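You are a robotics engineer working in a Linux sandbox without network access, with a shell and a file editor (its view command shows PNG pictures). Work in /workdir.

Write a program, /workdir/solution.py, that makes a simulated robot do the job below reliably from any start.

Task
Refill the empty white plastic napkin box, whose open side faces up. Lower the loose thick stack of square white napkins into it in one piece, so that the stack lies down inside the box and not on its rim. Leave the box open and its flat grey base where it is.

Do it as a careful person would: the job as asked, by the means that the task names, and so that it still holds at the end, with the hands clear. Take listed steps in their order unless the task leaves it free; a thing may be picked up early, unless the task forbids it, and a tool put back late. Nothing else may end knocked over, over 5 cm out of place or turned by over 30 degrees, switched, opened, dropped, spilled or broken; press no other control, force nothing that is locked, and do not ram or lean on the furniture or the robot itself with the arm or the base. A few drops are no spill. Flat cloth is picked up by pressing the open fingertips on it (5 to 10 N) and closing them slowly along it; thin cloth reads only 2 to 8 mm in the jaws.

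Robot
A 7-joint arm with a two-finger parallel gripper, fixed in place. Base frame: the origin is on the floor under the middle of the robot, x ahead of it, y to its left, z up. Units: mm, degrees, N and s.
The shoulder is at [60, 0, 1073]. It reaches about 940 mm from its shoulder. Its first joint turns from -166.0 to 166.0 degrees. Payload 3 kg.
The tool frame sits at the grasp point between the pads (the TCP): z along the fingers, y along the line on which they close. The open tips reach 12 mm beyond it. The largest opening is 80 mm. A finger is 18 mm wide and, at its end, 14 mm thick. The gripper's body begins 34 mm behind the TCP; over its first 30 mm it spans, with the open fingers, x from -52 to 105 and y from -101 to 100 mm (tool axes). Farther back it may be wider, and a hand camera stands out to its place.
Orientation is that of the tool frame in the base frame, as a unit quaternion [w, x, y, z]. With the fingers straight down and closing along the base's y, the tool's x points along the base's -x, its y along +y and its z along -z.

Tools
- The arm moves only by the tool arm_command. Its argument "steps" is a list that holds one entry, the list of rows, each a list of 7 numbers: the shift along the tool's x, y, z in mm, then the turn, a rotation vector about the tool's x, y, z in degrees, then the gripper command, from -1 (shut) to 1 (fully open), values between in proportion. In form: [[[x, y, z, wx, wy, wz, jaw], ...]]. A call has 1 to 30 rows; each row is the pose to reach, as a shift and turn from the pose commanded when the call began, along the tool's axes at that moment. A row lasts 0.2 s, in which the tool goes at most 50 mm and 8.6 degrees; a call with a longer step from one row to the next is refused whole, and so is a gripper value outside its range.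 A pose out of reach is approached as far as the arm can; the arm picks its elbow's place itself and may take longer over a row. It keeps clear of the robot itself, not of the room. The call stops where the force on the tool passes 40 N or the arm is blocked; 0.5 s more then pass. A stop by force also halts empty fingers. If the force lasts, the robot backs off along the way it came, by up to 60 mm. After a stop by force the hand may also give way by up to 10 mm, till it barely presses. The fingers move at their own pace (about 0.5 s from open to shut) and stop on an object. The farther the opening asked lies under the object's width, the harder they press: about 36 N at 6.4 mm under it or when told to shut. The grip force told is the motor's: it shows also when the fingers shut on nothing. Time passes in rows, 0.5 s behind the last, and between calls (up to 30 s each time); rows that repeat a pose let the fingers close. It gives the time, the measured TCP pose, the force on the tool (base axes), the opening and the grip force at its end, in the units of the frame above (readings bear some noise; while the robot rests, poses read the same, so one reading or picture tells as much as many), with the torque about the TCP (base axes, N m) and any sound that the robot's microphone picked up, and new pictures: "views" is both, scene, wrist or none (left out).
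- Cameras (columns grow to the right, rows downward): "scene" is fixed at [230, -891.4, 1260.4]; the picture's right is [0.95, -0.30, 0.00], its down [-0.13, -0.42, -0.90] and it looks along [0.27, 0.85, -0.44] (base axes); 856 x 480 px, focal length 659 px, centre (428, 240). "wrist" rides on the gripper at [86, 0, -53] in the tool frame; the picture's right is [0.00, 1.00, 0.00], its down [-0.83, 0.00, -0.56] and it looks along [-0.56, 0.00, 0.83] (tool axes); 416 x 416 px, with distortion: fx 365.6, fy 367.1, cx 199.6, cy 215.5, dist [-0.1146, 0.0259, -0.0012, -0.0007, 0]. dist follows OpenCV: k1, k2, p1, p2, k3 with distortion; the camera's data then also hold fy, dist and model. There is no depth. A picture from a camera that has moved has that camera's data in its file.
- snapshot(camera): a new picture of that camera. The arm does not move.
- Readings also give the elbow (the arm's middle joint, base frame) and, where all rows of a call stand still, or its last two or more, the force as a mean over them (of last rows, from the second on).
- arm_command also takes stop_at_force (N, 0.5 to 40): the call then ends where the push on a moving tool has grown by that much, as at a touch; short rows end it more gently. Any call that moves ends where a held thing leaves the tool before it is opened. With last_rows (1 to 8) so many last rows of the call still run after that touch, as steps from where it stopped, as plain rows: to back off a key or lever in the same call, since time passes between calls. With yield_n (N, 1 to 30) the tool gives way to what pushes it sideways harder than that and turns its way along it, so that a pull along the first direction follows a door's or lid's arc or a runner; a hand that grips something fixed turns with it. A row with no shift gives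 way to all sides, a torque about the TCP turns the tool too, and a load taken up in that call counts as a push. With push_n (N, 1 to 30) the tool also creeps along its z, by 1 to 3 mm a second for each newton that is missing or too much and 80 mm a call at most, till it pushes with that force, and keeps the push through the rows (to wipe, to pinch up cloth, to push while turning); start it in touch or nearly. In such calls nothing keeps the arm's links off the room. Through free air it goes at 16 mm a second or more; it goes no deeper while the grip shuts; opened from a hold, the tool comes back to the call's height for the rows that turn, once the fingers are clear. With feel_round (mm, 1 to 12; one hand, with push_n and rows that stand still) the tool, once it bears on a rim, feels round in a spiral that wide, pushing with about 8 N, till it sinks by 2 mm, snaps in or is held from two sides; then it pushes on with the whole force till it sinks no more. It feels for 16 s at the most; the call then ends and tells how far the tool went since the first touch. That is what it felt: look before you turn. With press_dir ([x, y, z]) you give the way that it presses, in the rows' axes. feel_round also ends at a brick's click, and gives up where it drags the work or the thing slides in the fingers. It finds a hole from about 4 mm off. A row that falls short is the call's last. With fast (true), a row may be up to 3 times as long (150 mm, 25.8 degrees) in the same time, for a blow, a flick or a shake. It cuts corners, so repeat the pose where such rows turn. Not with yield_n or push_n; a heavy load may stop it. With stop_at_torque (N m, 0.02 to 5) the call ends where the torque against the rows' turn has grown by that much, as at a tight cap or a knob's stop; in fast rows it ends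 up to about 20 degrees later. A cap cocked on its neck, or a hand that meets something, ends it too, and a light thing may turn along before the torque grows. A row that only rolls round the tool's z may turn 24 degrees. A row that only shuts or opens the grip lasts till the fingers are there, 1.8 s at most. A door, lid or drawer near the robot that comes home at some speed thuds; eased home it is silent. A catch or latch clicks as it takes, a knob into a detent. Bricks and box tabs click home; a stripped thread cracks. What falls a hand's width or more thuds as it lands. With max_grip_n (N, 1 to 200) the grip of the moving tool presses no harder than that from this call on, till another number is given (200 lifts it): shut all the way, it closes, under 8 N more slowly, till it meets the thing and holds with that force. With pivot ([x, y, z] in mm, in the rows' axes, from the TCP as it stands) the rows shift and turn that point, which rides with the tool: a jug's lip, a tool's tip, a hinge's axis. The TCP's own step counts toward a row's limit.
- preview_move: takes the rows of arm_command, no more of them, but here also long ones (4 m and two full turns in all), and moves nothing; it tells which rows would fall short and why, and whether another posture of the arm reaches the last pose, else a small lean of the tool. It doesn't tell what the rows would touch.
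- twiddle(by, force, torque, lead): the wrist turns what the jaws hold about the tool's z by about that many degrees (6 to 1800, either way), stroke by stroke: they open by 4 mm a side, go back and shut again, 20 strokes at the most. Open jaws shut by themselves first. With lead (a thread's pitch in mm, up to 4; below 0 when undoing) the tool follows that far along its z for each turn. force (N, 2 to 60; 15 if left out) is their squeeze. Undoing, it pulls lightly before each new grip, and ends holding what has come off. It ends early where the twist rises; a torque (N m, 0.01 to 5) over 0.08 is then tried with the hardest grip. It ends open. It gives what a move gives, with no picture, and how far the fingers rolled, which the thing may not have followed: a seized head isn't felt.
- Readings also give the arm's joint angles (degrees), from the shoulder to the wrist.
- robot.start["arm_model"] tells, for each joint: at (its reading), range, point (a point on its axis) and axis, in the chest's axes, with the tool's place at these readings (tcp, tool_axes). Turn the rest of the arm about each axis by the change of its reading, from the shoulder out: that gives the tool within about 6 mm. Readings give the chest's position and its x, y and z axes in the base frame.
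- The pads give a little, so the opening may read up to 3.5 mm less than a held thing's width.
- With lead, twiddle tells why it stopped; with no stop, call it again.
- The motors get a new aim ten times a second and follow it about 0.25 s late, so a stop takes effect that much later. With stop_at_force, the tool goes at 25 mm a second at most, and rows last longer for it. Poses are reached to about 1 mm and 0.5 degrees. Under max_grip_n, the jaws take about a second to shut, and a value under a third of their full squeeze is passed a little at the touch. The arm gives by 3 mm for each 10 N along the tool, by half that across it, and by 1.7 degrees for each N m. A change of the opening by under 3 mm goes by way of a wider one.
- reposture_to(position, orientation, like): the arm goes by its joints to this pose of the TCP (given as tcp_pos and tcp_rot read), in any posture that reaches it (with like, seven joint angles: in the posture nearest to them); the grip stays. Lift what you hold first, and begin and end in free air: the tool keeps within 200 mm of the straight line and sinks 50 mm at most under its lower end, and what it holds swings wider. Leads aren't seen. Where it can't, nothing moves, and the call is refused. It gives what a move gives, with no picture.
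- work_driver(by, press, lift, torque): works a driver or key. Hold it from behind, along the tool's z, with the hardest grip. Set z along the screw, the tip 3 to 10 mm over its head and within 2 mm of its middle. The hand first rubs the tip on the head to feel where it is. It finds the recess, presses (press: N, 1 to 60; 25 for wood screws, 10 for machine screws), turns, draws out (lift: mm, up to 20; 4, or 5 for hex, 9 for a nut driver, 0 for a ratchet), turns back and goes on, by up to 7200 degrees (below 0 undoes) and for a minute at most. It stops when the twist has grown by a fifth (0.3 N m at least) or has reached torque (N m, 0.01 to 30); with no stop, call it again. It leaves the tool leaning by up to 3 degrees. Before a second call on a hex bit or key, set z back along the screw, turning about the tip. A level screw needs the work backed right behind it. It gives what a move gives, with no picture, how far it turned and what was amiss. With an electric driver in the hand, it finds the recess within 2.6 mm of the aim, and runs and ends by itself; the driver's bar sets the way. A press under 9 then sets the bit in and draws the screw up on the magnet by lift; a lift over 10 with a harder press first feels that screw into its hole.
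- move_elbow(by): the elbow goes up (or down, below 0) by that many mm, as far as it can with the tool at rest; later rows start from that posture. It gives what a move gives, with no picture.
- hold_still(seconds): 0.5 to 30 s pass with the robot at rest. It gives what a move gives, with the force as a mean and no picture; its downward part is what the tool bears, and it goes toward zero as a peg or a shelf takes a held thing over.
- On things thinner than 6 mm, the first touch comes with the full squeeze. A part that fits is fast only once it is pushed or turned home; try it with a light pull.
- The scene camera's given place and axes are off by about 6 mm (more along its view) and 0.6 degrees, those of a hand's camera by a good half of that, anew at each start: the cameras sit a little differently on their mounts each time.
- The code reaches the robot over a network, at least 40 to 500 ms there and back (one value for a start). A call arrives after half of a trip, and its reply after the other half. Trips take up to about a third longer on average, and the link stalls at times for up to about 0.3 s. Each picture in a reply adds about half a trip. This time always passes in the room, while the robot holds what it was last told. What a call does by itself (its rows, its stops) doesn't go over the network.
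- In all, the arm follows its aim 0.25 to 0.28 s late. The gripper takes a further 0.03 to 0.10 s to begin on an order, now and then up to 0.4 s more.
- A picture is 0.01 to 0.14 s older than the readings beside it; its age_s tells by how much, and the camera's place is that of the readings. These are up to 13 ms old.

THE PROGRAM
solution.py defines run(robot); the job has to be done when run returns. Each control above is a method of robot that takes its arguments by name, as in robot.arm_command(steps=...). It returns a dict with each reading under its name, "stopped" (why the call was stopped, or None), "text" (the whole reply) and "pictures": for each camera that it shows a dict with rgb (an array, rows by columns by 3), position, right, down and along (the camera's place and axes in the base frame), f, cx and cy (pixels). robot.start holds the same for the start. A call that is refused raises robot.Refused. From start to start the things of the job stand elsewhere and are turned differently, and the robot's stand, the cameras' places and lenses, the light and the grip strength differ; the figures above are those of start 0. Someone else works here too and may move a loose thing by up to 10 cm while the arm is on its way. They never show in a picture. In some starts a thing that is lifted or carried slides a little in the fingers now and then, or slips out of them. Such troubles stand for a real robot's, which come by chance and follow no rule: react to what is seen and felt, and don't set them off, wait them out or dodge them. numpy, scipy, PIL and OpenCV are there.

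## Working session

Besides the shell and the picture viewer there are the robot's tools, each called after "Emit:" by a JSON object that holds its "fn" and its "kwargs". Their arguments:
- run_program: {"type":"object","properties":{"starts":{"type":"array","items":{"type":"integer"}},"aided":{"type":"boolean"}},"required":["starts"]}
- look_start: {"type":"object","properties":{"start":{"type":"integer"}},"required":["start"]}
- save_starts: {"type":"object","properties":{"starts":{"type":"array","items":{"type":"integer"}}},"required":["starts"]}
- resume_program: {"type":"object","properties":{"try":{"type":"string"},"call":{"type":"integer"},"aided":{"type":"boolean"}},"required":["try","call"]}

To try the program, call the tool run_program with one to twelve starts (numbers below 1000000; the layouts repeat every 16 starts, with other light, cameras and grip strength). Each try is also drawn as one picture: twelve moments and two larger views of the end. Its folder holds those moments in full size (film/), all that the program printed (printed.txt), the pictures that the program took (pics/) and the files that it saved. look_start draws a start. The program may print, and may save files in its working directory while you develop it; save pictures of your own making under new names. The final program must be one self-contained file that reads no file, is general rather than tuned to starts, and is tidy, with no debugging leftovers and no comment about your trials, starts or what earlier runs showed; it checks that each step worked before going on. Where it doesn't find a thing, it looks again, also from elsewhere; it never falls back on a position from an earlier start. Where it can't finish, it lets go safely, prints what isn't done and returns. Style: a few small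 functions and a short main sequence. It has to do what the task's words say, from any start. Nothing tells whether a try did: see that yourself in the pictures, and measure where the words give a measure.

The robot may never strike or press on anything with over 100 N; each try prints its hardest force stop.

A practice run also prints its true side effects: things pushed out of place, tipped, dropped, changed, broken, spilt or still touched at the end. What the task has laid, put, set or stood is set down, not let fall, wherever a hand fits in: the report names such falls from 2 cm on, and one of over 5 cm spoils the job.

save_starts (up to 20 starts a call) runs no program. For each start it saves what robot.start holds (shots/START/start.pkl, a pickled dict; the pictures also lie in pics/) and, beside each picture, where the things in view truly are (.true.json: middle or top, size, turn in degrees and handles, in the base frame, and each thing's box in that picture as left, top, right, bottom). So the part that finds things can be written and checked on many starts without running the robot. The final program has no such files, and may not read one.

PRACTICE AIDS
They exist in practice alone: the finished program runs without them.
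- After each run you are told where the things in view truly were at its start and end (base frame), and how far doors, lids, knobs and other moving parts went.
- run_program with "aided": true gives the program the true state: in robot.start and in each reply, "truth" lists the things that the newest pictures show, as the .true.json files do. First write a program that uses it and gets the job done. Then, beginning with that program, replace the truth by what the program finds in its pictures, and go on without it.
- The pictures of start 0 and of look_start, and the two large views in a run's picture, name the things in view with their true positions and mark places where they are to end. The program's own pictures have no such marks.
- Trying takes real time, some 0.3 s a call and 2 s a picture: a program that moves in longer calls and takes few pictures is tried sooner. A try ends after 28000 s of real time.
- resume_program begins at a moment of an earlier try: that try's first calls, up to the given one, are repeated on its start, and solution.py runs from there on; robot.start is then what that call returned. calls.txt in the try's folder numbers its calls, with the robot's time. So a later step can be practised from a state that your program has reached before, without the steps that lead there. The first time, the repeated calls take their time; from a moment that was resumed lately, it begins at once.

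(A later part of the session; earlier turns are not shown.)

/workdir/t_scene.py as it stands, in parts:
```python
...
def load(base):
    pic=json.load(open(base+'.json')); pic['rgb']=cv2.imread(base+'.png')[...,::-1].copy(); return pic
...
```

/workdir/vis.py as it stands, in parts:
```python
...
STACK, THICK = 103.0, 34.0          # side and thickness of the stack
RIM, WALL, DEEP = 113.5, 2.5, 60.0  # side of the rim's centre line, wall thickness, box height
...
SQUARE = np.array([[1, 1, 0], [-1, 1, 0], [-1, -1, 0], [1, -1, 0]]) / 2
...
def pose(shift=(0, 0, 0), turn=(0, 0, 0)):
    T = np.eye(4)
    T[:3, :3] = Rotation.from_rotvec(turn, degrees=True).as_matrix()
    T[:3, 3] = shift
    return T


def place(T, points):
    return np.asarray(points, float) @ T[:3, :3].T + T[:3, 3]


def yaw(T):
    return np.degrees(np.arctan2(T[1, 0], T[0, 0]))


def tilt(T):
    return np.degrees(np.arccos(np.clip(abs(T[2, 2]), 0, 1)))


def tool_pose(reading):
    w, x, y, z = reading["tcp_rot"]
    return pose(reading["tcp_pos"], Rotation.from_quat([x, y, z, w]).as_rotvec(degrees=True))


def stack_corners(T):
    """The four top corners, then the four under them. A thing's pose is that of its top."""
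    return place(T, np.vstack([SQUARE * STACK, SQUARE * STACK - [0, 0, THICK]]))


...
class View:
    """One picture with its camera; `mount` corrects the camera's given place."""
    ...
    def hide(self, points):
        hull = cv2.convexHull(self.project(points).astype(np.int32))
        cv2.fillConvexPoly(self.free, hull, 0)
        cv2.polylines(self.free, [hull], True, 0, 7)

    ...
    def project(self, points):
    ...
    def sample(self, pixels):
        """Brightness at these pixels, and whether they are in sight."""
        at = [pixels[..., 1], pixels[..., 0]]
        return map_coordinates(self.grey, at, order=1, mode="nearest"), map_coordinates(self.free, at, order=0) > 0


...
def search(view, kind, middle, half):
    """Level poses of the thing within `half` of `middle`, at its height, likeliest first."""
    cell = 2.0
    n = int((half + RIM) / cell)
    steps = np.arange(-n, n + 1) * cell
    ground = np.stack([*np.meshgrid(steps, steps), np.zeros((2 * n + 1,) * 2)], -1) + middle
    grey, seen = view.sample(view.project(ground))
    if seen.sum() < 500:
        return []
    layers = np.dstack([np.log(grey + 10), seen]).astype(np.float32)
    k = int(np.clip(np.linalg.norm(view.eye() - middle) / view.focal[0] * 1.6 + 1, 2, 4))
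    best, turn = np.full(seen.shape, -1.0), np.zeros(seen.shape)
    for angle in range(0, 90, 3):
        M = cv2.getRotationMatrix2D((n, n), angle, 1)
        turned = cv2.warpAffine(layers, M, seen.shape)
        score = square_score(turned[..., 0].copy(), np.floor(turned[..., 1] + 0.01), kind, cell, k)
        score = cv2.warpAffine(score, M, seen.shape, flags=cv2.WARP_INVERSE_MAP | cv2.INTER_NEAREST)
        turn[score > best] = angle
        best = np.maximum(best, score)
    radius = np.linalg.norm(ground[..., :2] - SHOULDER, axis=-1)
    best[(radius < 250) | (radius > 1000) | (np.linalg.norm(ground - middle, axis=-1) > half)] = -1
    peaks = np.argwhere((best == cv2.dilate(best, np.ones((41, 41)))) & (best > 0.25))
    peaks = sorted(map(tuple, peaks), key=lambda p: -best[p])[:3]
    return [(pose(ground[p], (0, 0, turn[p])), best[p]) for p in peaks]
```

```bash
cd /workdir; python3 - <<'EOF'
s=open('vis.py').read()
i=s.index("    peaks = np.argwhere")
s=s[:i]+'''    found = []
    while len(found) < 3 and best.max() > 0.25:
        p = np.unravel_index(best.argmax(), best.shape)
        found.append((pose(ground[p], (0, 0, turn[p])), best[p]))
        best[np.linalg.norm(ground - ground[p], axis=-1) < 60] = -1
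    return found


def outline(view, kind, T):
    """The edges to look for, in the thing's frame: (start, end, outward direction) each."""
    top, drop = SQUARE * (RIM if kind == "box" else STACK), np.array([0, 0, -THICK])
    eye = place(np.linalg.inv(T), view.eye())
    outs = [(top[i - 1] + top[i]) / np.linalg.norm(top[i - 1] + top[i]) for i in range(4)]
    facing = [kind == "stack" and eye @ out > STACK / 2 for out in outs]
    edges = [(top[i - 1] + drop * facing[i], top[i] + drop * facing[i], outs[i]) for i in range(4)]
    for i in range(4):
        if facing[i - 1] != facing[i] and view.project(place(T, top[i - 1] + drop)).size:
            across = np.cross(top[i - 1] - eye, drop)
            edges.append((top[i - 1], top[i - 1] + drop, across / np.linalg.norm(across) * np.sign(across @ top[i - 1])))
    return edges


def edge_points(view, kind, T, span):
    """Points of the outline, the pixels within `span` mm where it shows, and its normals there."""
    shifts = np.arange(-span - 3, span + 3.01, 0.25)
    rows = []
    for a, b, out in outline(view, kind, T):
        count = int(np.linalg.norm(b - a) / 6)
        way = (b - a) / np.linalg.norm(b - a)
        for point in np.linspace(a + 4 * way, b - 4 * way, count):
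            patch = point + np.linspace(-2.5, 2.5, 6)[:, None, None] * way + shifts[:, None] * out
            grey, seen = view.sample(view.project(place(T, patch)))
            light, seen = np.log(grey.mean(axis=0) + 10), seen.all(axis=0)
            fall = (np.roll(light, 3) - np.roll(light, -3)) * np.roll(seen, 3) * np.roll(seen, -3)
            if kind == "box":
                fall = np.sqrt(np.maximum(np.roll(fall, -5), 0) * np.maximum(-np.roll(fall, 5), 0))
            i = 12 + np.argmax(fall[12:-12])
            if not seen[len(seen) // 2 - 6:len(seen) // 2 + 7].all():
                continue
            ends = view.project(place(T, [point + shifts[i] * out, point + shifts[i] * out + way]))
            normal = (ends[1] - ends[0])[::-1] * [1, -1]
            rows.append([*point, *ends[0], *normal / np.linalg.norm(normal), fall[i] > 0.04])
    return np.array(rows).reshape(-1, 8)


def fit(views, kind, T, freedom, spans=(8, 4, 2, 2), calibrate=False):
    """Fit the outline to the views. `freedom` is how far (3 shifts, 3 turns) the pose may be off.

    Returns the pose and, for each view, the share and the count of outline points that match.
    With `calibrate` the views' common mount is fitted too."""
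    scale = np.array([*freedom, *((3, 3, 3, 0.4, 0.4, 0.4) if calibrate else ())], float)

    def moved(x):
        x = x * scale
        for view in views if calibrate else ():
            view.mount = pose(x[6:9], x[9:])
        return T @ pose(x[:3], x[3:6])

    def misses(x, points):
        now = moved(x)
        return [((v.project(place(now, p[:, :3])) - p[:, 3:5]) * p[:, 5:7]).sum(axis=1) * p[:, 7]
                for v, p in zip(views, points)]

    def cost(x, points, soft):
        miss = np.concatenate(misses(x, points)) / soft
        return np.concatenate([np.sign(miss) * np.sqrt(np.log1p(miss * miss)), x])

    x = np.zeros(len(scale))
    for span in spans:
        points = [edge_points(v, kind, moved(x), span) for v in views]
        x = least_squares(cost, x, args=(points, span / 2.5), diff_step=None, max_nfev=30).x
    good = [(abs(m) < 2) & (p[:, 7] > 0) for m, p in zip(misses(x, points), points)]
    return moved(x), [(g.sum() / max(len(g), 1), g.sum()) for g in good]
'''
open('vis.py','w').write(s)
EOF
cat > t_fit.py <<'EOF'
import pickle,glob,time
from vis import *
np.set_printoptions(precision=1,suppress=True,linewidth=150)
def reading(r):
    q=Rotation.from_matrix(r['R']).as_quat()
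    return dict(pictures=r['pics'],tcp_pos=r['p'],tcp_rot=[q[3],*q[:3]],finger_gap=r['gap'])
def tr(r,name):
    for t in r['truth']:
        if t['name']==name and 'centre' in t: return t
def w90(a): return (a+45)%90-45
def syaw(t):
    k=np.array(t['corners'])[:,:2]; e=k-np.roll(k,1,0)
    return np.degrees(np.angle(np.exp(4j*np.arctan2(e[:,1],e[:,0])).sum())/4)
if __name__=='__main__':
  for s in (1,3,6,7,8,10,11,15):
    R={r['tag']:r for r in pickle.load(open(f'runs/007_start{s}/rec.pkl','rb'))[::-1]}
    t0=time.time()
    b=tr(R['b2'],'napkin box'); bc=np.array(b['centre'])+[0,0,30]
    vs=[View(reading(R[k]),'wrist') for k in ('b1','b2','b3')]
    c=search(vs[0],'box',bc+[20,20,0],150); T=c[0][0]
    T,q=fit(vs,'box',T,(20,20,10,.01,.01,5),calibrate=True); M=vs[0].mount
    print(s,[round(x[1],2) for x in c],'box',T[:3,3]-bc,f'{w90(yaw(T)-b["yaw"]):.1f}',np.array(q)[:,0]*100,'mount',M[:3,3],Rotation.from_matrix(M[:3,:3]).as_rotvec(degrees=True)*10)
    st=tr(R['s2'],'napkin stack'); sc=np.array(st['centre'])+[0,0,17]
    vs=[View(reading(R[k]),'wrist',M) for k in ('s1','s2')]
    c=search(vs[0],'stack',sc+[20,20,0],150); S=c[0][0]
    S,q=fit(vs,'stack',S,(20,20,10,.01,.01,5))
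    print('   ',[round(x[1],2) for x in c],'stack',S[:3,3]-sc,f'{w90(yaw(S)-syaw(st)):.1f}',np.array(q)[:,0]*100)
    H=None
    for k in ('grip','lift','over'):
        tool=tool_pose(reading(R[k]))
        if H is None: H=np.linalg.inv(tool)@S
        v=View(reading(R[k]),'wrist',M); S2,q=fit([v],'stack',tool@H,(5,5,5,5,5,5)); H=np.linalg.inv(tool)@S2
        st=tr(R[k],'napkin stack')
        print('      ',k,tool[:3,:3].T@(place(S2,[0,0,-17])-st['centre']),f'dyaw {w90(yaw(S2)-syaw(st)):.1f} tilt {tilt(S2):.1f}',np.array(q[0])*[100,1],end='')
        if k=='over':
            v.hide(stack_corners(S2)); T2,q=fit([v],'box',T,(10,10,1,.01,.01,5)); print(' box',T2[:3,3]-bc,f'{w90(yaw(T2)-b["yaw"]):.1f}',np.array(q[0])*[100,1],end='')
        print()
    print(f'   {time.time()-t0:.1f}s')
EOF
python3 t_fit.py
```

```text
1 [np.float64(0.77), np.float64(0.36), np.float64(0.32)] box [-0.6 -0.   0.8] 0.5 [100. 100. 100.] mount [-1.1  3.3  8.1] [-2.  -0.2 -0.8]
    [np.float64(0.9)] stack [-0.3 -1.2  2.8] 0.3 [98.7 73.1]
       grip [ 2.5 -0.6 -3.8] dyaw -0.4 tilt 0.2 [100.   6.]
       lift [ 3.7 -0.  -7.1] dyaw -0.5 tilt 3.1 [88.9  8. ]
       over [ 1.3  0.3 -1.8] dyaw -0.2 tilt 19.2 [88.9 16. ] box [-0.8  0.5  1. ] 0.6 [100.  38.]
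   1.2s
3 [np.float64(0.8), np.float64(0.33), np.float64(0.31)] box [-0.4  0.1 -1.2] -0.1 [100. 100. 100.] mount [ 0.7  3.2 -1.6] [-1.6 -2.2 -1.1]
    [np.float64(0.92)] stack [-0.8 -0.2  0.6] 0.3 [100.   98.7]
       grip [ 2.6  0.1 -1.3] dyaw -0.2 tilt 1.2 [100.  12.]
       lift [ 3.8 -0.2 -6.4] dyaw -1.0 tilt 1.6 [100.  17.]
       over [ 4.4  0.3 -3.7] dyaw -1.1 tilt 17.3 [81.8 18. ] box [-1.2  0.  -1.2] -0.2 [100.  38.]
   1.1s
6 [np.float64(0.9), np.float64(0.33), np.float64(0.32)] box [ 0.3 -0.4  0.3] 0.0 [100.   94.4 100. ] mount [-1.9  1.7  6.1] [-0.2 -1.4  1.2]
    [np.float64(0.94)] stack [ 0.4 -1.2  2. ] 0.2 [100.   73.1]
       grip [ 0.1  0.4 -2.5] dyaw -0.4 tilt 0.4 [100.   7.]
       lift [ 1.   0.9 -4.2] dyaw -0.3 tilt 4.9 [100.  16.]
       over [ 0.1  1.  -1.3] dyaw -0.4 tilt 18.4 [84.2 16. ] box [0.5 0.5 0.7] 0.1 [100.  38.]
   1.3s
7 [np.float64(0.94), np.float64(0.34), np.float64(0.3)] box [ 0.7 -0.2 -0.7] 0.1 [100. 100. 100.] mount [-0.1 -0.2 -1.3] [-1.1  2.6  0.4]
    [np.float64(0.89)] stack [ 0.6 -0.3  1.2] -0.2 [100.   78.2]
       grip [ 0.6 -0.5 -0.3] dyaw -0.5 tilt 1.1 [100.  16.]
       lift [ 0.6 -0.9 -1.6] dyaw -1.4 tilt 4.0 [100.  19.]
       over [-0.  -0.3  0.3] dyaw -1.0 tilt 17.6 [90.9 20. ] box [ 0.6 -0.5 -0.7] 0.0 [100.  39.]
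   2.4s
8 [np.float64(0.91), np.float64(0.33), np.float64(0.32)] box [-0.2  0.4  0.5] -0.4 [100.   93.1 100. ] mount [ 2.  -0.5  0.3] [ 1.7 -0.5 -0.2]
    [np.float64(0.92)] stack [-0.6 -0.4  2.4] -0.1 [100.   80.8]
       grip [ 3.  -0.4 -2.4] dyaw -0.5 tilt 1.5 [100.  13.]
       lift [  4.   -2.5 -29.9] dyaw -4.6 tilt 6.8 [29.2  7. ]
       over [-35.2 -16.7 -57.5] dyaw -45.0 tilt 16.3 [26.1  6. ] box [0.2 0.6 0.6] -4.0 [9.5 4. ]
   1.3s
10 [np.float64(0.93), np.float64(0.32), np.float64(0.31)] box [ 0.2 -0.2 -0.7] 0.0 [100. 100. 100.] mount [-1.3  0.  -2.5] [-1.9 -1.9 -0.1]
    [np.float64(0.96)] stack [-0.3 -0.6  1.2] -0.1 [100.   98.7]
       grip [-0.2 -0.6  0.1] dyaw 0.3 tilt 0.8 [100.  17.]
       lift [-0.1 -0.3 -2.1] dyaw -0.9 tilt 4.8 [95. 19.]
       over [ 0.  -0.8 -0.2] dyaw 0.7 tilt 18.1 [91.7 22. ] box [ 0.  -0.4 -0.6] 0.1 [100.  38.]
   1.4s
11 [np.float64(0.96), np.float64(0.36), np.float64(0.32)] box [-0.1 -0.4 -0.2] 0.0 [100.   90.3 100. ] mount [-2.6 -1.4  0.1] [-1.6 -1.2  0.6]
    [np.float64(0.9)] stack [ 0.4 -1.5  1.6] 0.1 [100.   83.3]
       grip [ 1.3  0.  -0.6] dyaw 0.2 tilt 1.2 [100.  18.]
       lift [ 0.8 -0.2 -2.6] dyaw -0.3 tilt 4.2 [100.  21.]
       over [ 0.7  0.1 -0.7] dyaw -0.2 tilt 20.9 [100.  25.] box [-0.4 -0.3 -0.1] 0.1 [100.  38.]
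   1.2s
15 [np.float64(0.96), np.float64(0.33), np.float64(0.33)] box [ 0.3  0.4 -1.2] 0.3 [100. 100. 100.] mount [-0.  -2.3 -2.2] [-0.1 -1.   0.3]
    [np.float64(0.94)] stack [-0.2  0.   0.5] 0.0 [100.   98.7]
       grip [ 0.5 -0.3  0.7] dyaw 0.5 tilt 0.8 [100.  19.]
       lift [ 1.6 -0.4 -4.6] dyaw -0.5 tilt 4.7 [87. 20.]
       over [0.4 0.5 0.8] dyaw -0.2 tilt 18.7 [92.6 25. ] box [-0.   0.7 -1. ] 0.2 [94.7 36. ]
   1.5s
```

```bash
cd /workdir; cat >> t_fit.py <<'EOF'
def overlay(v,kind,T,rgb,span=2,sc=3):
    im=cv2.resize(rgb[...,::-1],None,fx=sc,fy=sc,interpolation=cv2.INTER_CUBIC)
    for c in cv2.findContours(cv2.resize(1-v.free,None,fx=sc,fy=sc,interpolation=cv2.INTER_NEAREST),cv2.RETR_LIST,cv2.CHAIN_APPROX_SIMPLE)[0]: cv2.polylines(im,[c],True,(255,100,0),1)
    f=lambda p:((p+.5)*sc-.5).round().astype(np.int32)
    for a,b,o in outline(v,kind,T): cv2.polylines(im,[f(v.project(place(T,np.linspace(a,b,12))))],False,(0,255,0),1)
    for p in edge_points(v,kind,T,span): cv2.circle(im,tuple(f(p[3:5]).tolist()),2,(0,0,255) if p[7] else (0,255,255),-1)
    return im
EOF
cat > t2.py <<'EOF'
from t_fit import *
ims=[]
for s in (1,3,11):
    R={r['tag']:r for r in pickle.load(open(f'runs/007_start{s}/rec.pkl','rb'))[::-1]}
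    b=tr(R['b2'],'napkin box'); bc=np.array(b['centre'])+[0,0,30]
    vs=[View(reading(R[k]),'wrist') for k in ('b1','b2','b3')]
    T,q=fit(vs,'box',search(vs[0],'box',bc,100)[0][0],(20,20,10,.01,.01,5),calibrate=True); M=vs[0].mount
    st=tr(R['grip'],'napkin stack'); S=pose(np.array(st['centre'])+[0,0,17],(0,0,syaw(st)))
    H=np.linalg.inv(tool_pose(reading(R['grip'])))@S
    for k in ('lift',):
        tool=tool_pose(reading(R[k]))
        v=View(reading(R[k]),'wrist',M); S2,q=fit([v],'stack',tool@H,(5,5,5,5,5,5))
        ims.append(overlay(v,'stack',S2,R[k]['pics']['wrist']['rgb'])[720:])
cv2.imwrite('/tmp/m.png',np.vstack(ims))
EOF
python3 t2.py
```

```text
(no output)
```

View /tmp/m.png

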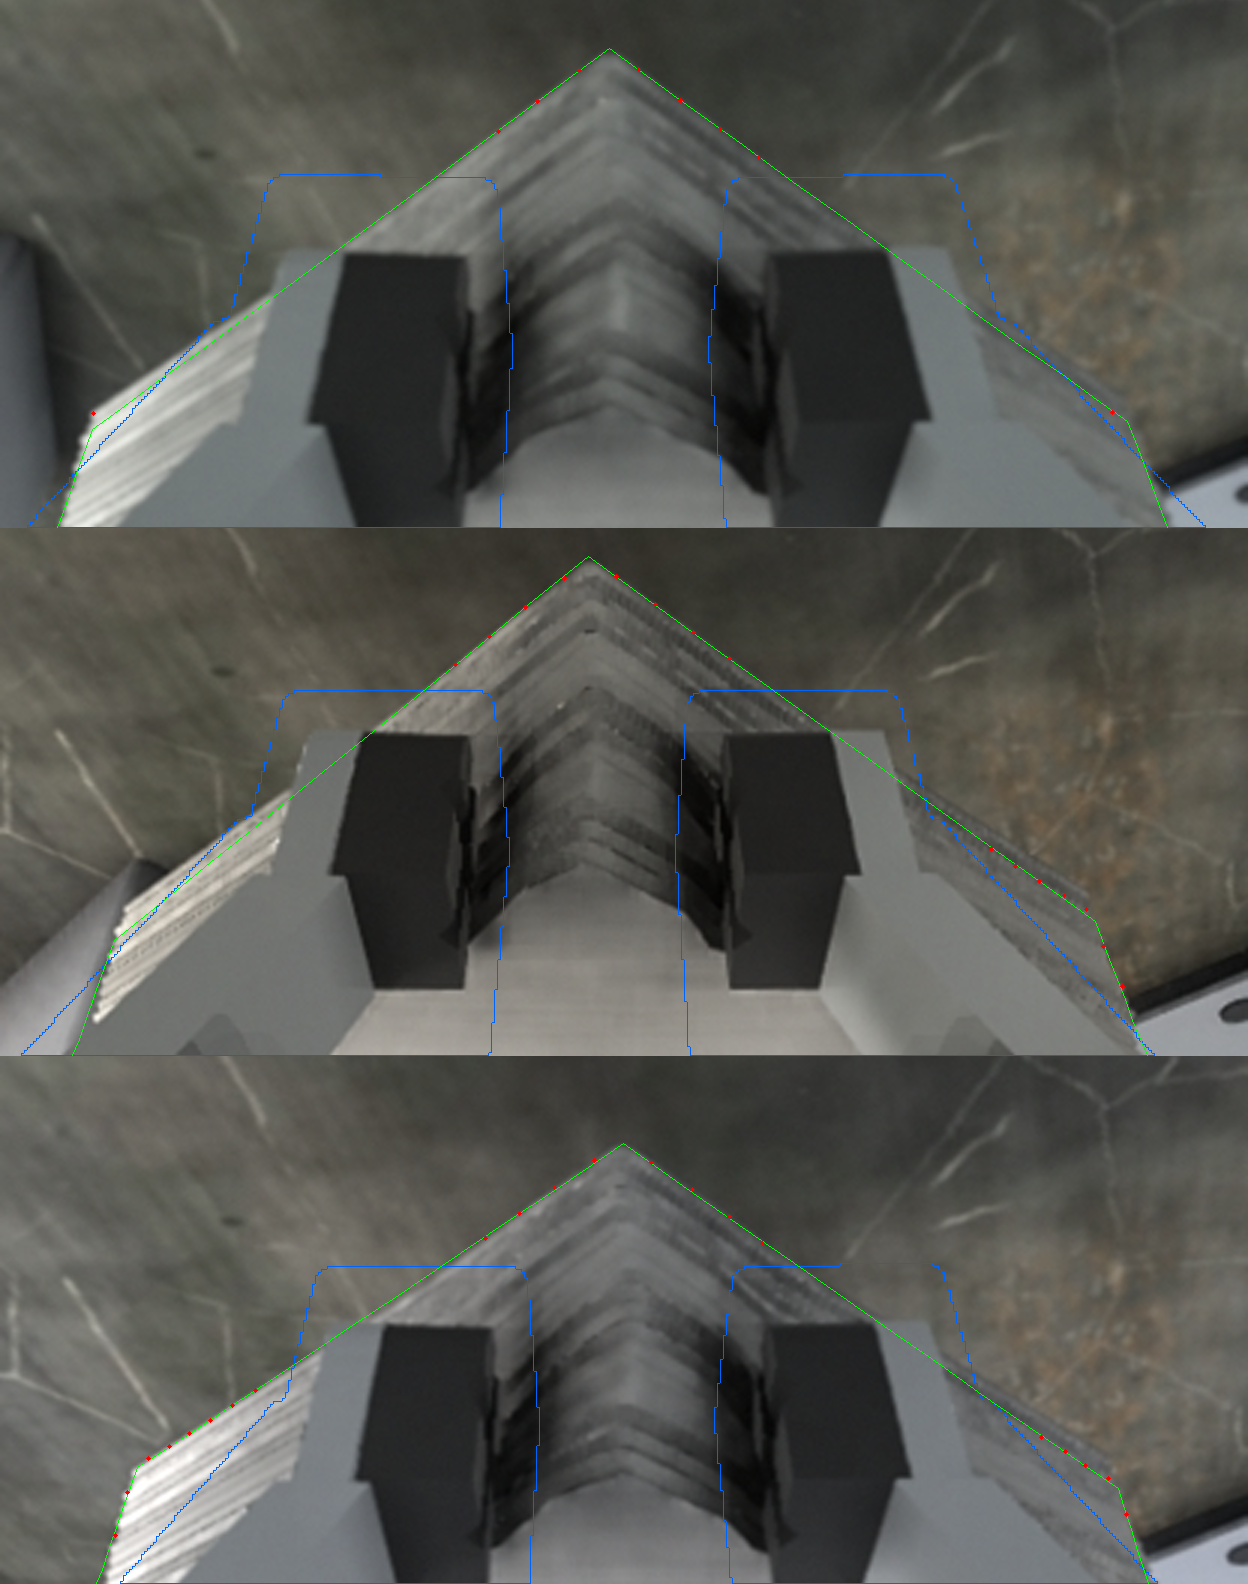

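```bash
cd /workdir; cat > t3.py <<'EOF'
from t_fit import *
import vis
for s in (1,3,6,7,8,10,11,15):
    R={r['tag']:r for r in pickle.load(open(f'runs/007_start{s}/rec.pkl','rb'))[::-1]}
    b=tr(R['b2'],'napkin box'); bc=np.array(b['centre'])+[0,0,30]
    out=f'{s:2d} f={R["b1"]["pics"]["wrist"]["f"]:.0f} '
    best=[]
    for fs in (0.98,0.99,1,1.01,1.02):
        vs=[View(reading(R[k]),'wrist') for k in ('b1','b2','b3')]
        for v in vs: v.focal=v.focal*fs
        T,q=fit(vs,'box',pose(bc,(0,0,b['yaw'])),(20,20,10,.01,.01,5),calibrate=True); M=vs[0].mount
        m=np.concatenate([((v.project(place(T,p[:,:3]))-p[:,3:5])*p[:,5:7]).sum(1) for v in vs for p in [edge_points(v,'box',T,2)]])
        best.append(f'{np.sqrt(np.mean(np.minimum(m*m,1))):.2f}/{M[2,3]:.0f}')
        if fs==1: M1=M
    out+=' '.join(best)
    r=R['grip']; tool=tool_pose(reading(r))
    for M in (np.eye(4),M1):
        v=View(reading(r),'wrist',M); o=[]
        for sd in (1,-1):
            xs=np.arange(2,18,.1); P=np.stack([xs,xs*0+sd*(r['gap']/2+5),xs*0+12],1)
            g,_=v.sample(v.project(place(tool,P))); d=g[4:]-g[:-4]; o.append(xs[2:-2][d.argmax()])
        out+=f' | tip x {np.mean(o):.1f}'
        o=[]
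        for sd in (1,-1):
            ys=np.arange(4,14,.1); P=np.stack([ys*0+9,sd*(r['gap']/2+ys),ys*0+4],1)
            g,_=v.sample(v.project(place(tool,P))); d=g[4:]-g[:-4]; o.append(ys[2:-2][d.argmax()])
        out+=f' y {o[0]:.1f} {o[1]:.1f}'
    print(out)
    o=[]
    for side in (102,103,104,105):
        vis.STACK=side
        st=tr(R['s2'],'napkin stack'); sc=np.array(st['centre'])+[0,0,17]
        vs=[View(reading(R[k]),'wrist',M1) for k in ('s1','s2')]
        S,q=fit(vs,'stack',pose(sc,(0,0,syaw(st))),(20,20,10,.01,.01,5))
        m=np.concatenate([((v.project(place(S,p[:,:3]))-p[:,3:5])*p[:,5:7]).sum(1) for v in vs for p in [edge_points(v,'stack',S,2)]])
        o.append(f'{side}: z{S[2,3]:.1f} rms{np.sqrt(np.mean(np.minimum(m*m,4))):.2f}')
    print('      ',*o)
EOF
python3 t3.py
```

```text
 1 f=366 0.30/12 0.23/10 0.18/8 0.27/7 0.39/5 | tip x 7.1 y 13.5 10.1 | tip x 4.9 y 9.9 9.0
       102: z788.1 rms1.29 103: z786.8 rms1.08 104: z785.8 rms0.67 105: z785.0 rms0.36
 3 f=366 0.32/2 0.22/0 0.13/-2 0.18/-4 0.28/-6 | tip x 14.3 y 10.0 10.0 | tip x 8.7 y 9.8 9.0
       102: z785.6 rms1.11 103: z784.6 rms0.62 104: z783.8 rms0.40 105: z783.0 rms0.77
 6 f=366 0.38/10 0.30/8 0.28/6 0.29/4 0.35/2 | tip x 3.7 y 13.7 7.1 | tip x 4.2 y 10.3 8.1
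       102: z787.8 rms1.30 103: z786.0 rms0.97 104: z785.3 rms0.70 105: z784.4 rms0.54
 7 f=366 0.28/3 0.21/1 0.20/-1 0.27/-3 0.36/-5 | tip x 7.4 y 8.9 9.7 | tip x 6.6 y 9.4 9.5
       102: z786.0 rms1.15 103: z785.2 rms0.89 104: z784.4 rms0.49 105: z783.5 rms0.61
 8 f=366 0.29/4 0.23/2 0.25/0 0.32/-2 0.42/-3 | tip x 4.2 y 7.8 11.1 | tip x 5.8 y 9.9 9.4
       102: z787.6 rms1.24 103: z786.3 rms0.99 104: z785.4 rms0.51 105: z784.5 rms0.39
10 f=366 0.28/1 0.18/-1 0.09/-3 0.18/-5 0.29/-7 | tip x 8.3 y 10.4 7.6 | tip x 6.4 y 9.1 9.5
       102: z786.2 rms0.93 103: z785.2 rms0.49 104: z784.3 rms0.38 105: z783.2 rms0.80
11 f=366 0.32/4 0.25/2 0.22/0 0.28/-2 0.37/-4 | tip x 4.6 y 11.9 6.7 | tip x 6.4 y 9.4 9.7
       102: z786.4 rms1.17 103: z785.6 rms0.87 104: z784.8 rms0.45 105: z784.0 rms0.54
15 f=366 0.30/2 0.22/-0 0.13/-2 0.20/-4 0.29/-6 | tip x 5.1 y 9.2 7.8 | tip x 7.5 y 9.8 8.8
       102: z785.6 rms0.98 103: z784.5 rms0.49 104: z783.7 rms0.34 105: z782.6 rms0.74
```

```bash
cd /workdir && ls && cat lib.py && cat vis.py
```

```text
__pycache__
an.py
lib.py
mont.py
pics
runs
shots
solution.py
start0
t2.py
t3.py
t_fit.py
t_scene.py
vis.py
import numpy as np, cv2
from scipy.spatial.transform import Rotation as Rot, Slerp
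np.set_printoptions(precision=1, suppress=True, linewidth=160)

VERB=[True]
def quat_R(q): return Rot.from_quat([q[1],q[2],q[3],q[0]]).as_matrix()
def R_quat(R):
    q=Rot.from_matrix(R).as_quat(); return [q[3],q[0],q[1],q[2]]
def down(yaw):
    """tool x points along heading yaw+180 (yaw=0 -> start pose)"""
    return Rot.from_euler('z',yaw,degrees=True).as_matrix()@np.diag([-1.,1,-1])
def rot(axis,deg):
    a=np.array(axis,float); return Rot.from_rotvec(a/np.linalg.norm(a)*np.radians(deg)).as_matrix()

class Arm:
    def __init__(s,robot):
        s.r=robot; s.last=robot.start; s.jaw=1.0 if robot.start['finger_gap']>78 else -1.0
        s.truth=robot.start.get('truth'); s.cp,s.cR=s.p,s.R
    @property
    def p(s): return np.array(s.last['tcp_pos'],float)
    @property
    def R(s): return quat_R(s.last['tcp_rot'])
    def log(s,tag):
        l=s.last
        if not VERB[0] and not l['stopped']: return
        print(f"{tag:10s} t={l['t']:.1f} p={s.p} F={np.array(l['wrist_force'])} T={l['wrist_torque']} gap={l['finger_gap']} gf={l['finger_force']} stop={l['stopped']}")
    def cmd(s,rows,tag='',**kw):
        s.last=s.r.arm_command(steps=[[list(map(float,r)) for r in rows]],**kw)
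        s.jaw=rows[-1][6]
        if s.last['stopped'] or 'push_n' in kw: s.cp,s.cR=s.p,s.R
        else:
            s.cp=s.cp+s.cR@np.array(rows[-1][:3],float); s.cR=s.cR@Rot.from_rotvec(rows[-1][3:6],degrees=True).as_matrix()
        if s.last.get('truth'): s.truth=s.last['truth']
        s.log(tag); return s.last
    def move(s,p=None,R=None,jaw=None,step=40,turn=8,hold=0,tag='move',**kw):
        p0,R0=s.cp,s.cR
        p=p0 if p is None else np.array(p,float); R=R0 if R is None else R
        j0=s.jaw; jaw=j0 if jaw is None else jaw
        while True:
            d=R0.T@(p-p0); w=Rot.from_matrix(R0.T@R).as_rotvec(degrees=True)
            n=max(1,int(np.ceil(np.linalg.norm(d)/step)),int(np.ceil(np.linalg.norm(w)/turn)))
            m=min(n,30-hold)
            rows=[[*(d*k/n),*(w*k/n),jaw] for k in range(1,m+1)]
            if m==n: rows+=[rows[-1]]*hold
            k2={k:v for k,v in kw.items() if v!='none'}
            if m<n: k2.pop('views',None)
            r=s.cmd(rows,tag,**k2)
            if m==n or r['stopped']: return r
            p0,R0=s.cp,s.cR
    def thing(s,name,key=None):
        for t in s.truth or []:
            if t['name']==name and (key is None or key in t): return t
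    def look(s,cam='scene'):
        r=s.r.snapshot(camera=cam)
        if r.get('truth'): s.truth=r['truth']
        if VERB[0]: print('   stack',s.thing('napkin stack'))
        return r

def true_frame(a):
    st=a.thing('napkin stack'); c=np.array(st['centre']); k=np.array(st['corners'])[:,:2]
    e=k-np.roll(k,1,0); ang=np.arctan2(e[:,1],e[:,0])
    yaw=np.degrees(np.angle(np.exp(4j*ang).sum())/4)
    return c,yaw
def wrap90(x): return (x+45)%90-45
import cv2
import numpy as np
from scipy.ndimage import map_coordinates
from scipy.optimize import least_squares
from scipy.spatial.transform import Rotation

TABLE = 750.0                       # rough height of the counter; refined from the pictures
STACK, THICK = 103.0, 34.0          # side and thickness of the stack
RIM, WALL, DEEP = 113.5, 2.5, 60.0  # side of the rim's centre line, wall thickness, box height
SHOULDER = np.array([60.0, 0.0])
SQUARE = np.array([[1, 1, 0], [-1, 1, 0], [-1, -1, 0], [1, -1, 0]]) / 2


# ---------------------------------------------------------------- poses (4 x 4, mm and degrees)

def pose(shift=(0, 0, 0), turn=(0, 0, 0)):
    T = np.eye(4)
    T[:3, :3] = Rotation.from_rotvec(turn, degrees=True).as_matrix()
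    T[:3, 3] = shift
    return T


def place(T, points):
    return np.asarray(points, float) @ T[:3, :3].T + T[:3, 3]


def yaw(T):
    return np.degrees(np.arctan2(T[1, 0], T[0, 0]))


def tilt(T):
    return np.degrees(np.arccos(np.clip(abs(T[2, 2]), 0, 1)))


def tool_pose(reading):
    w, x, y, z = reading["tcp_rot"]
    return pose(reading["tcp_pos"], Rotation.from_quat([x, y, z, w]).as_rotvec(degrees=True))


def stack_corners(T):
    """The four top corners, then the four under them. A thing's pose is that of its top."""
    return place(T, np.vstack([SQUARE * STACK, SQUARE * STACK - [0, 0, THICK]]))


# ---------------------------------------------------------------- seeing

class View:
    """One picture with its camera; `mount` corrects the camera's given place."""

    def __init__(self, reading, camera, mount=np.eye(4)):
        pic = reading["pictures"][camera]
        self.given = np.eye(4)
        self.given[:3] = np.column_stack([pic[k] for k in ("right", "down", "along", "position")])
        self.mount = mount
        self.focal = np.array([pic["f"], pic.get("fy", pic["f"])])
        self.centre = np.array([pic["cx"], pic["cy"]])
        self.dist = np.asarray(pic.get("dist", np.zeros(5)), float)
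        self.grey = cv2.GaussianBlur(pic["rgb"].astype(np.float32).mean(axis=2), (0, 0), 0.6)
        self.free = np.ones(self.grey.shape, np.uint8)
        if camera == "wrist":
            self.hide_fingers(tool_pose(reading), reading["finger_gap"] / 2)

    def hide_fingers(self, tool, half):
        for side in (1, -1):
            for sections in (((13, -2, 15), (-10, -2, 15)), ((-1, 8, 16), (-28, 12, 30))):
                self.hide(place(tool, [(x, side * (half + y), z) for z, *ys in sections
                                       for y in ys for x in (-11, 11)]))

    def hide(self, points):
        hull = cv2.convexHull(self.project(points).astype(np.int32))
        cv2.fillConvexPoly(self.free, hull, 0)
        cv2.polylines(self.free, [hull], True, 0, 7)

    def eye(self):
        return (self.given @ self.mount)[:3, 3]

    def project(self, points):
        q = place(np.linalg.inv(self.given @ self.mount), points)
        x, y = np.moveaxis(np.clip(q[..., :2] / np.maximum(q[..., 2:], 1), -1.2, 1.2), -1, 0)
        k1, k2, p1, p2, k3 = self.dist
        r = x * x + y * y
        g = 1 + r * (k1 + r * (k2 + r * k3))
        bent = [x * g + 2 * p1 * x * y + p2 * (r + 2 * x * x), y * g + p1 * (r + 2 * y * y) + 2 * p2 * x * y]
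        return np.stack(bent, -1) * self.focal + self.centre

    def sample(self, pixels):
        """Brightness at these pixels, and whether they are in sight."""
        at = [pixels[..., 1], pixels[..., 0]]
        return map_coordinates(self.grey, at, order=1, mode="nearest"), map_coordinates(self.free, at, order=0) > 0


def square_score(light, seen, kind, cell, k):
    """For each cell of a top-down picture, how well an upright square fits around it."""
    side = int(round((RIM if kind == "box" else STACK) / cell / 2))
    sides = []
    for axis in (0, 1):
        along = (lambda n: (n, 1)) if axis == 0 else (lambda n: (1, n))
        smooth = cv2.blur(light, along(5))
        before, after = np.roll(smooth, k, axis), np.roll(smooth, -k, axis)
        ok = seen * np.roll(seen, k, axis) * np.roll(seen, -k, axis)
        for sign in (1, -1):
            edge = (smooth - np.maximum(before, after)) / 0.15 if kind == "box" else sign * (before - after) / 0.3
            line = cv2.blur(np.clip(edge, -0.5, 1) * ok, along(2 * side - 3))
            sides.append(np.roll(line, -sign * side, axis))
    score = np.mean(np.sqrt(np.maximum(sides, 0)), axis=0)
    if kind == "stack":
        inside = (2 * side - 9,) * 2
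        mean = cv2.blur(light, inside)
        spread = np.sqrt(np.maximum(cv2.blur(light * light, inside) - mean * mean, 0))
        score += 0.6 * np.minimum(mean - np.percentile(light[seen > 0], 99.5), 0) - spread
    return score


def search(view, kind, middle, half):
    """Level poses of the thing within `half` of `middle`, at its height, likeliest first."""
    cell = 2.0
    n = int((half + RIM) / cell)
    steps = np.arange(-n, n + 1) * cell
    ground = np.stack([*np.meshgrid(steps, steps), np.zeros((2 * n + 1,) * 2)], -1) + middle
    grey, seen = view.sample(view.project(ground))
    if seen.sum() < 500:
        return []
    layers = np.dstack([np.log(grey + 10), seen]).astype(np.float32)
    k = int(np.clip(np.linalg.norm(view.eye() - middle) / view.focal[0] * 1.6 + 1, 2, 4))
    best, turn = np.full(seen.shape, -1.0), np.zeros(seen.shape)
    for angle in range(0, 90, 3):
        M = cv2.getRotationMatrix2D((n, n), angle, 1)
        turned = cv2.warpAffine(layers, M, seen.shape)
        score = square_score(turned[..., 0].copy(), np.floor(turned[..., 1] + 0.01), kind, cell, k)
        score = cv2.warpAffine(score, M, seen.shape, flags=cv2.WARP_INVERSE_MAP | cv2.INTER_NEAREST)
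        turn[score > best] = angle
        best = np.maximum(best, score)
    radius = np.linalg.norm(ground[..., :2] - SHOULDER, axis=-1)
    best[(radius < 250) | (radius > 1000) | (np.linalg.norm(ground - middle, axis=-1) > half)] = -1
    found = []
    while len(found) < 3 and best.max() > 0.25:
        p = np.unravel_index(best.argmax(), best.shape)
        found.append((pose(ground[p], (0, 0, turn[p])), best[p]))
        best[np.linalg.norm(ground - ground[p], axis=-1) < 60] = -1
    return found


def outline(view, kind, T):
    """The edges to look for, in the thing's frame: (start, end, outward direction) each."""
    top, drop = SQUARE * (RIM if kind == "box" else STACK), np.array([0, 0, -THICK])
    eye = place(np.linalg.inv(T), view.eye())
    outs = [(top[i - 1] + top[i]) / np.linalg.norm(top[i - 1] + top[i]) for i in range(4)]
    facing = [kind == "stack" and eye @ out > STACK / 2 for out in outs]
    edges = [(top[i - 1] + drop * facing[i], top[i] + drop * facing[i], outs[i]) for i in range(4)]
    for i in range(4):
        if facing[i - 1] != facing[i] and view.project(place(T, top[i - 1] + drop)).size:
            across = np.cross(top[i - 1] - eye, drop)
            edges.append((top[i - 1], top[i - 1] + drop, across / np.linalg.norm(across) * np.sign(across @ top[i - 1])))
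    return edges


def edge_points(view, kind, T, span):
    """Points of the outline, the pixels within `span` mm where it shows, and its normals there."""
    shifts = np.arange(-span - 3, span + 3.01, 0.25)
    rows = []
    for a, b, out in outline(view, kind, T):
        count = int(np.linalg.norm(b - a) / 6)
        way = (b - a) / np.linalg.norm(b - a)
        for point in np.linspace(a + 4 * way, b - 4 * way, count):
            patch = point + np.linspace(-2.5, 2.5, 6)[:, None, None] * way + shifts[:, None] * out
            grey, seen = view.sample(view.project(place(T, patch)))
            light, seen = np.log(grey.mean(axis=0) + 10), seen.all(axis=0)
            fall = (np.roll(light, 3) - np.roll(light, -3)) * np.roll(seen, 3) * np.roll(seen, -3)
            if kind == "box":
                fall = np.sqrt(np.maximum(np.roll(fall, -5), 0) * np.maximum(-np.roll(fall, 5), 0))
            i = 12 + np.argmax(fall[12:-12])
            if not seen[len(seen) // 2 - 6:len(seen) // 2 + 7].all():
                continue
            ends = view.project(place(T, [point + shifts[i] * out, point + shifts[i] * out + way]))
            normal = (ends[1] - ends[0])[::-1] * [1, -1]
            rows.append([*point, *ends[0], *normal / np.linalg.norm(normal), fall[i] > 0.04])
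    return np.array(rows).reshape(-1, 8)


def fit(views, kind, T, freedom, spans=(8, 4, 2, 2), calibrate=False):
    """Fit the outline to the views. `freedom` is how far (3 shifts, 3 turns) the pose may be off.

    Returns the pose and, for each view, the share and the count of outline points that match.
    With `calibrate` the views' common mount is fitted too."""
    scale = np.array([*freedom, *((3, 3, 3, 0.4, 0.4, 0.4) if calibrate else ())], float)

    def moved(x):
        x = x * scale
        for view in views if calibrate else ():
            view.mount = pose(x[6:9], x[9:])
        return T @ pose(x[:3], x[3:6])

    def misses(x, points):
        now = moved(x)
        return [((v.project(place(now, p[:, :3])) - p[:, 3:5]) * p[:, 5:7]).sum(axis=1) * p[:, 7]
                for v, p in zip(views, points)]

    def cost(x, points, soft):
        miss = np.concatenate(misses(x, points)) / soft
        return np.concatenate([np.sign(miss) * np.sqrt(np.log1p(miss * miss)), x])

    x = np.zeros(len(scale))
    for span in spans:
        points = [edge_points(v, kind, moved(x), span) for v in views]
        x = least_squares(cost, x, args=(points, span / 2.5), diff_step=None, max_nfev=30).x
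    good = [(abs(m) < 2) & (p[:, 7] > 0) for m, p in zip(misses(x, points), points)]
    return moved(x), [(g.sum() / max(len(g), 1), g.sum()) for g in good]
```

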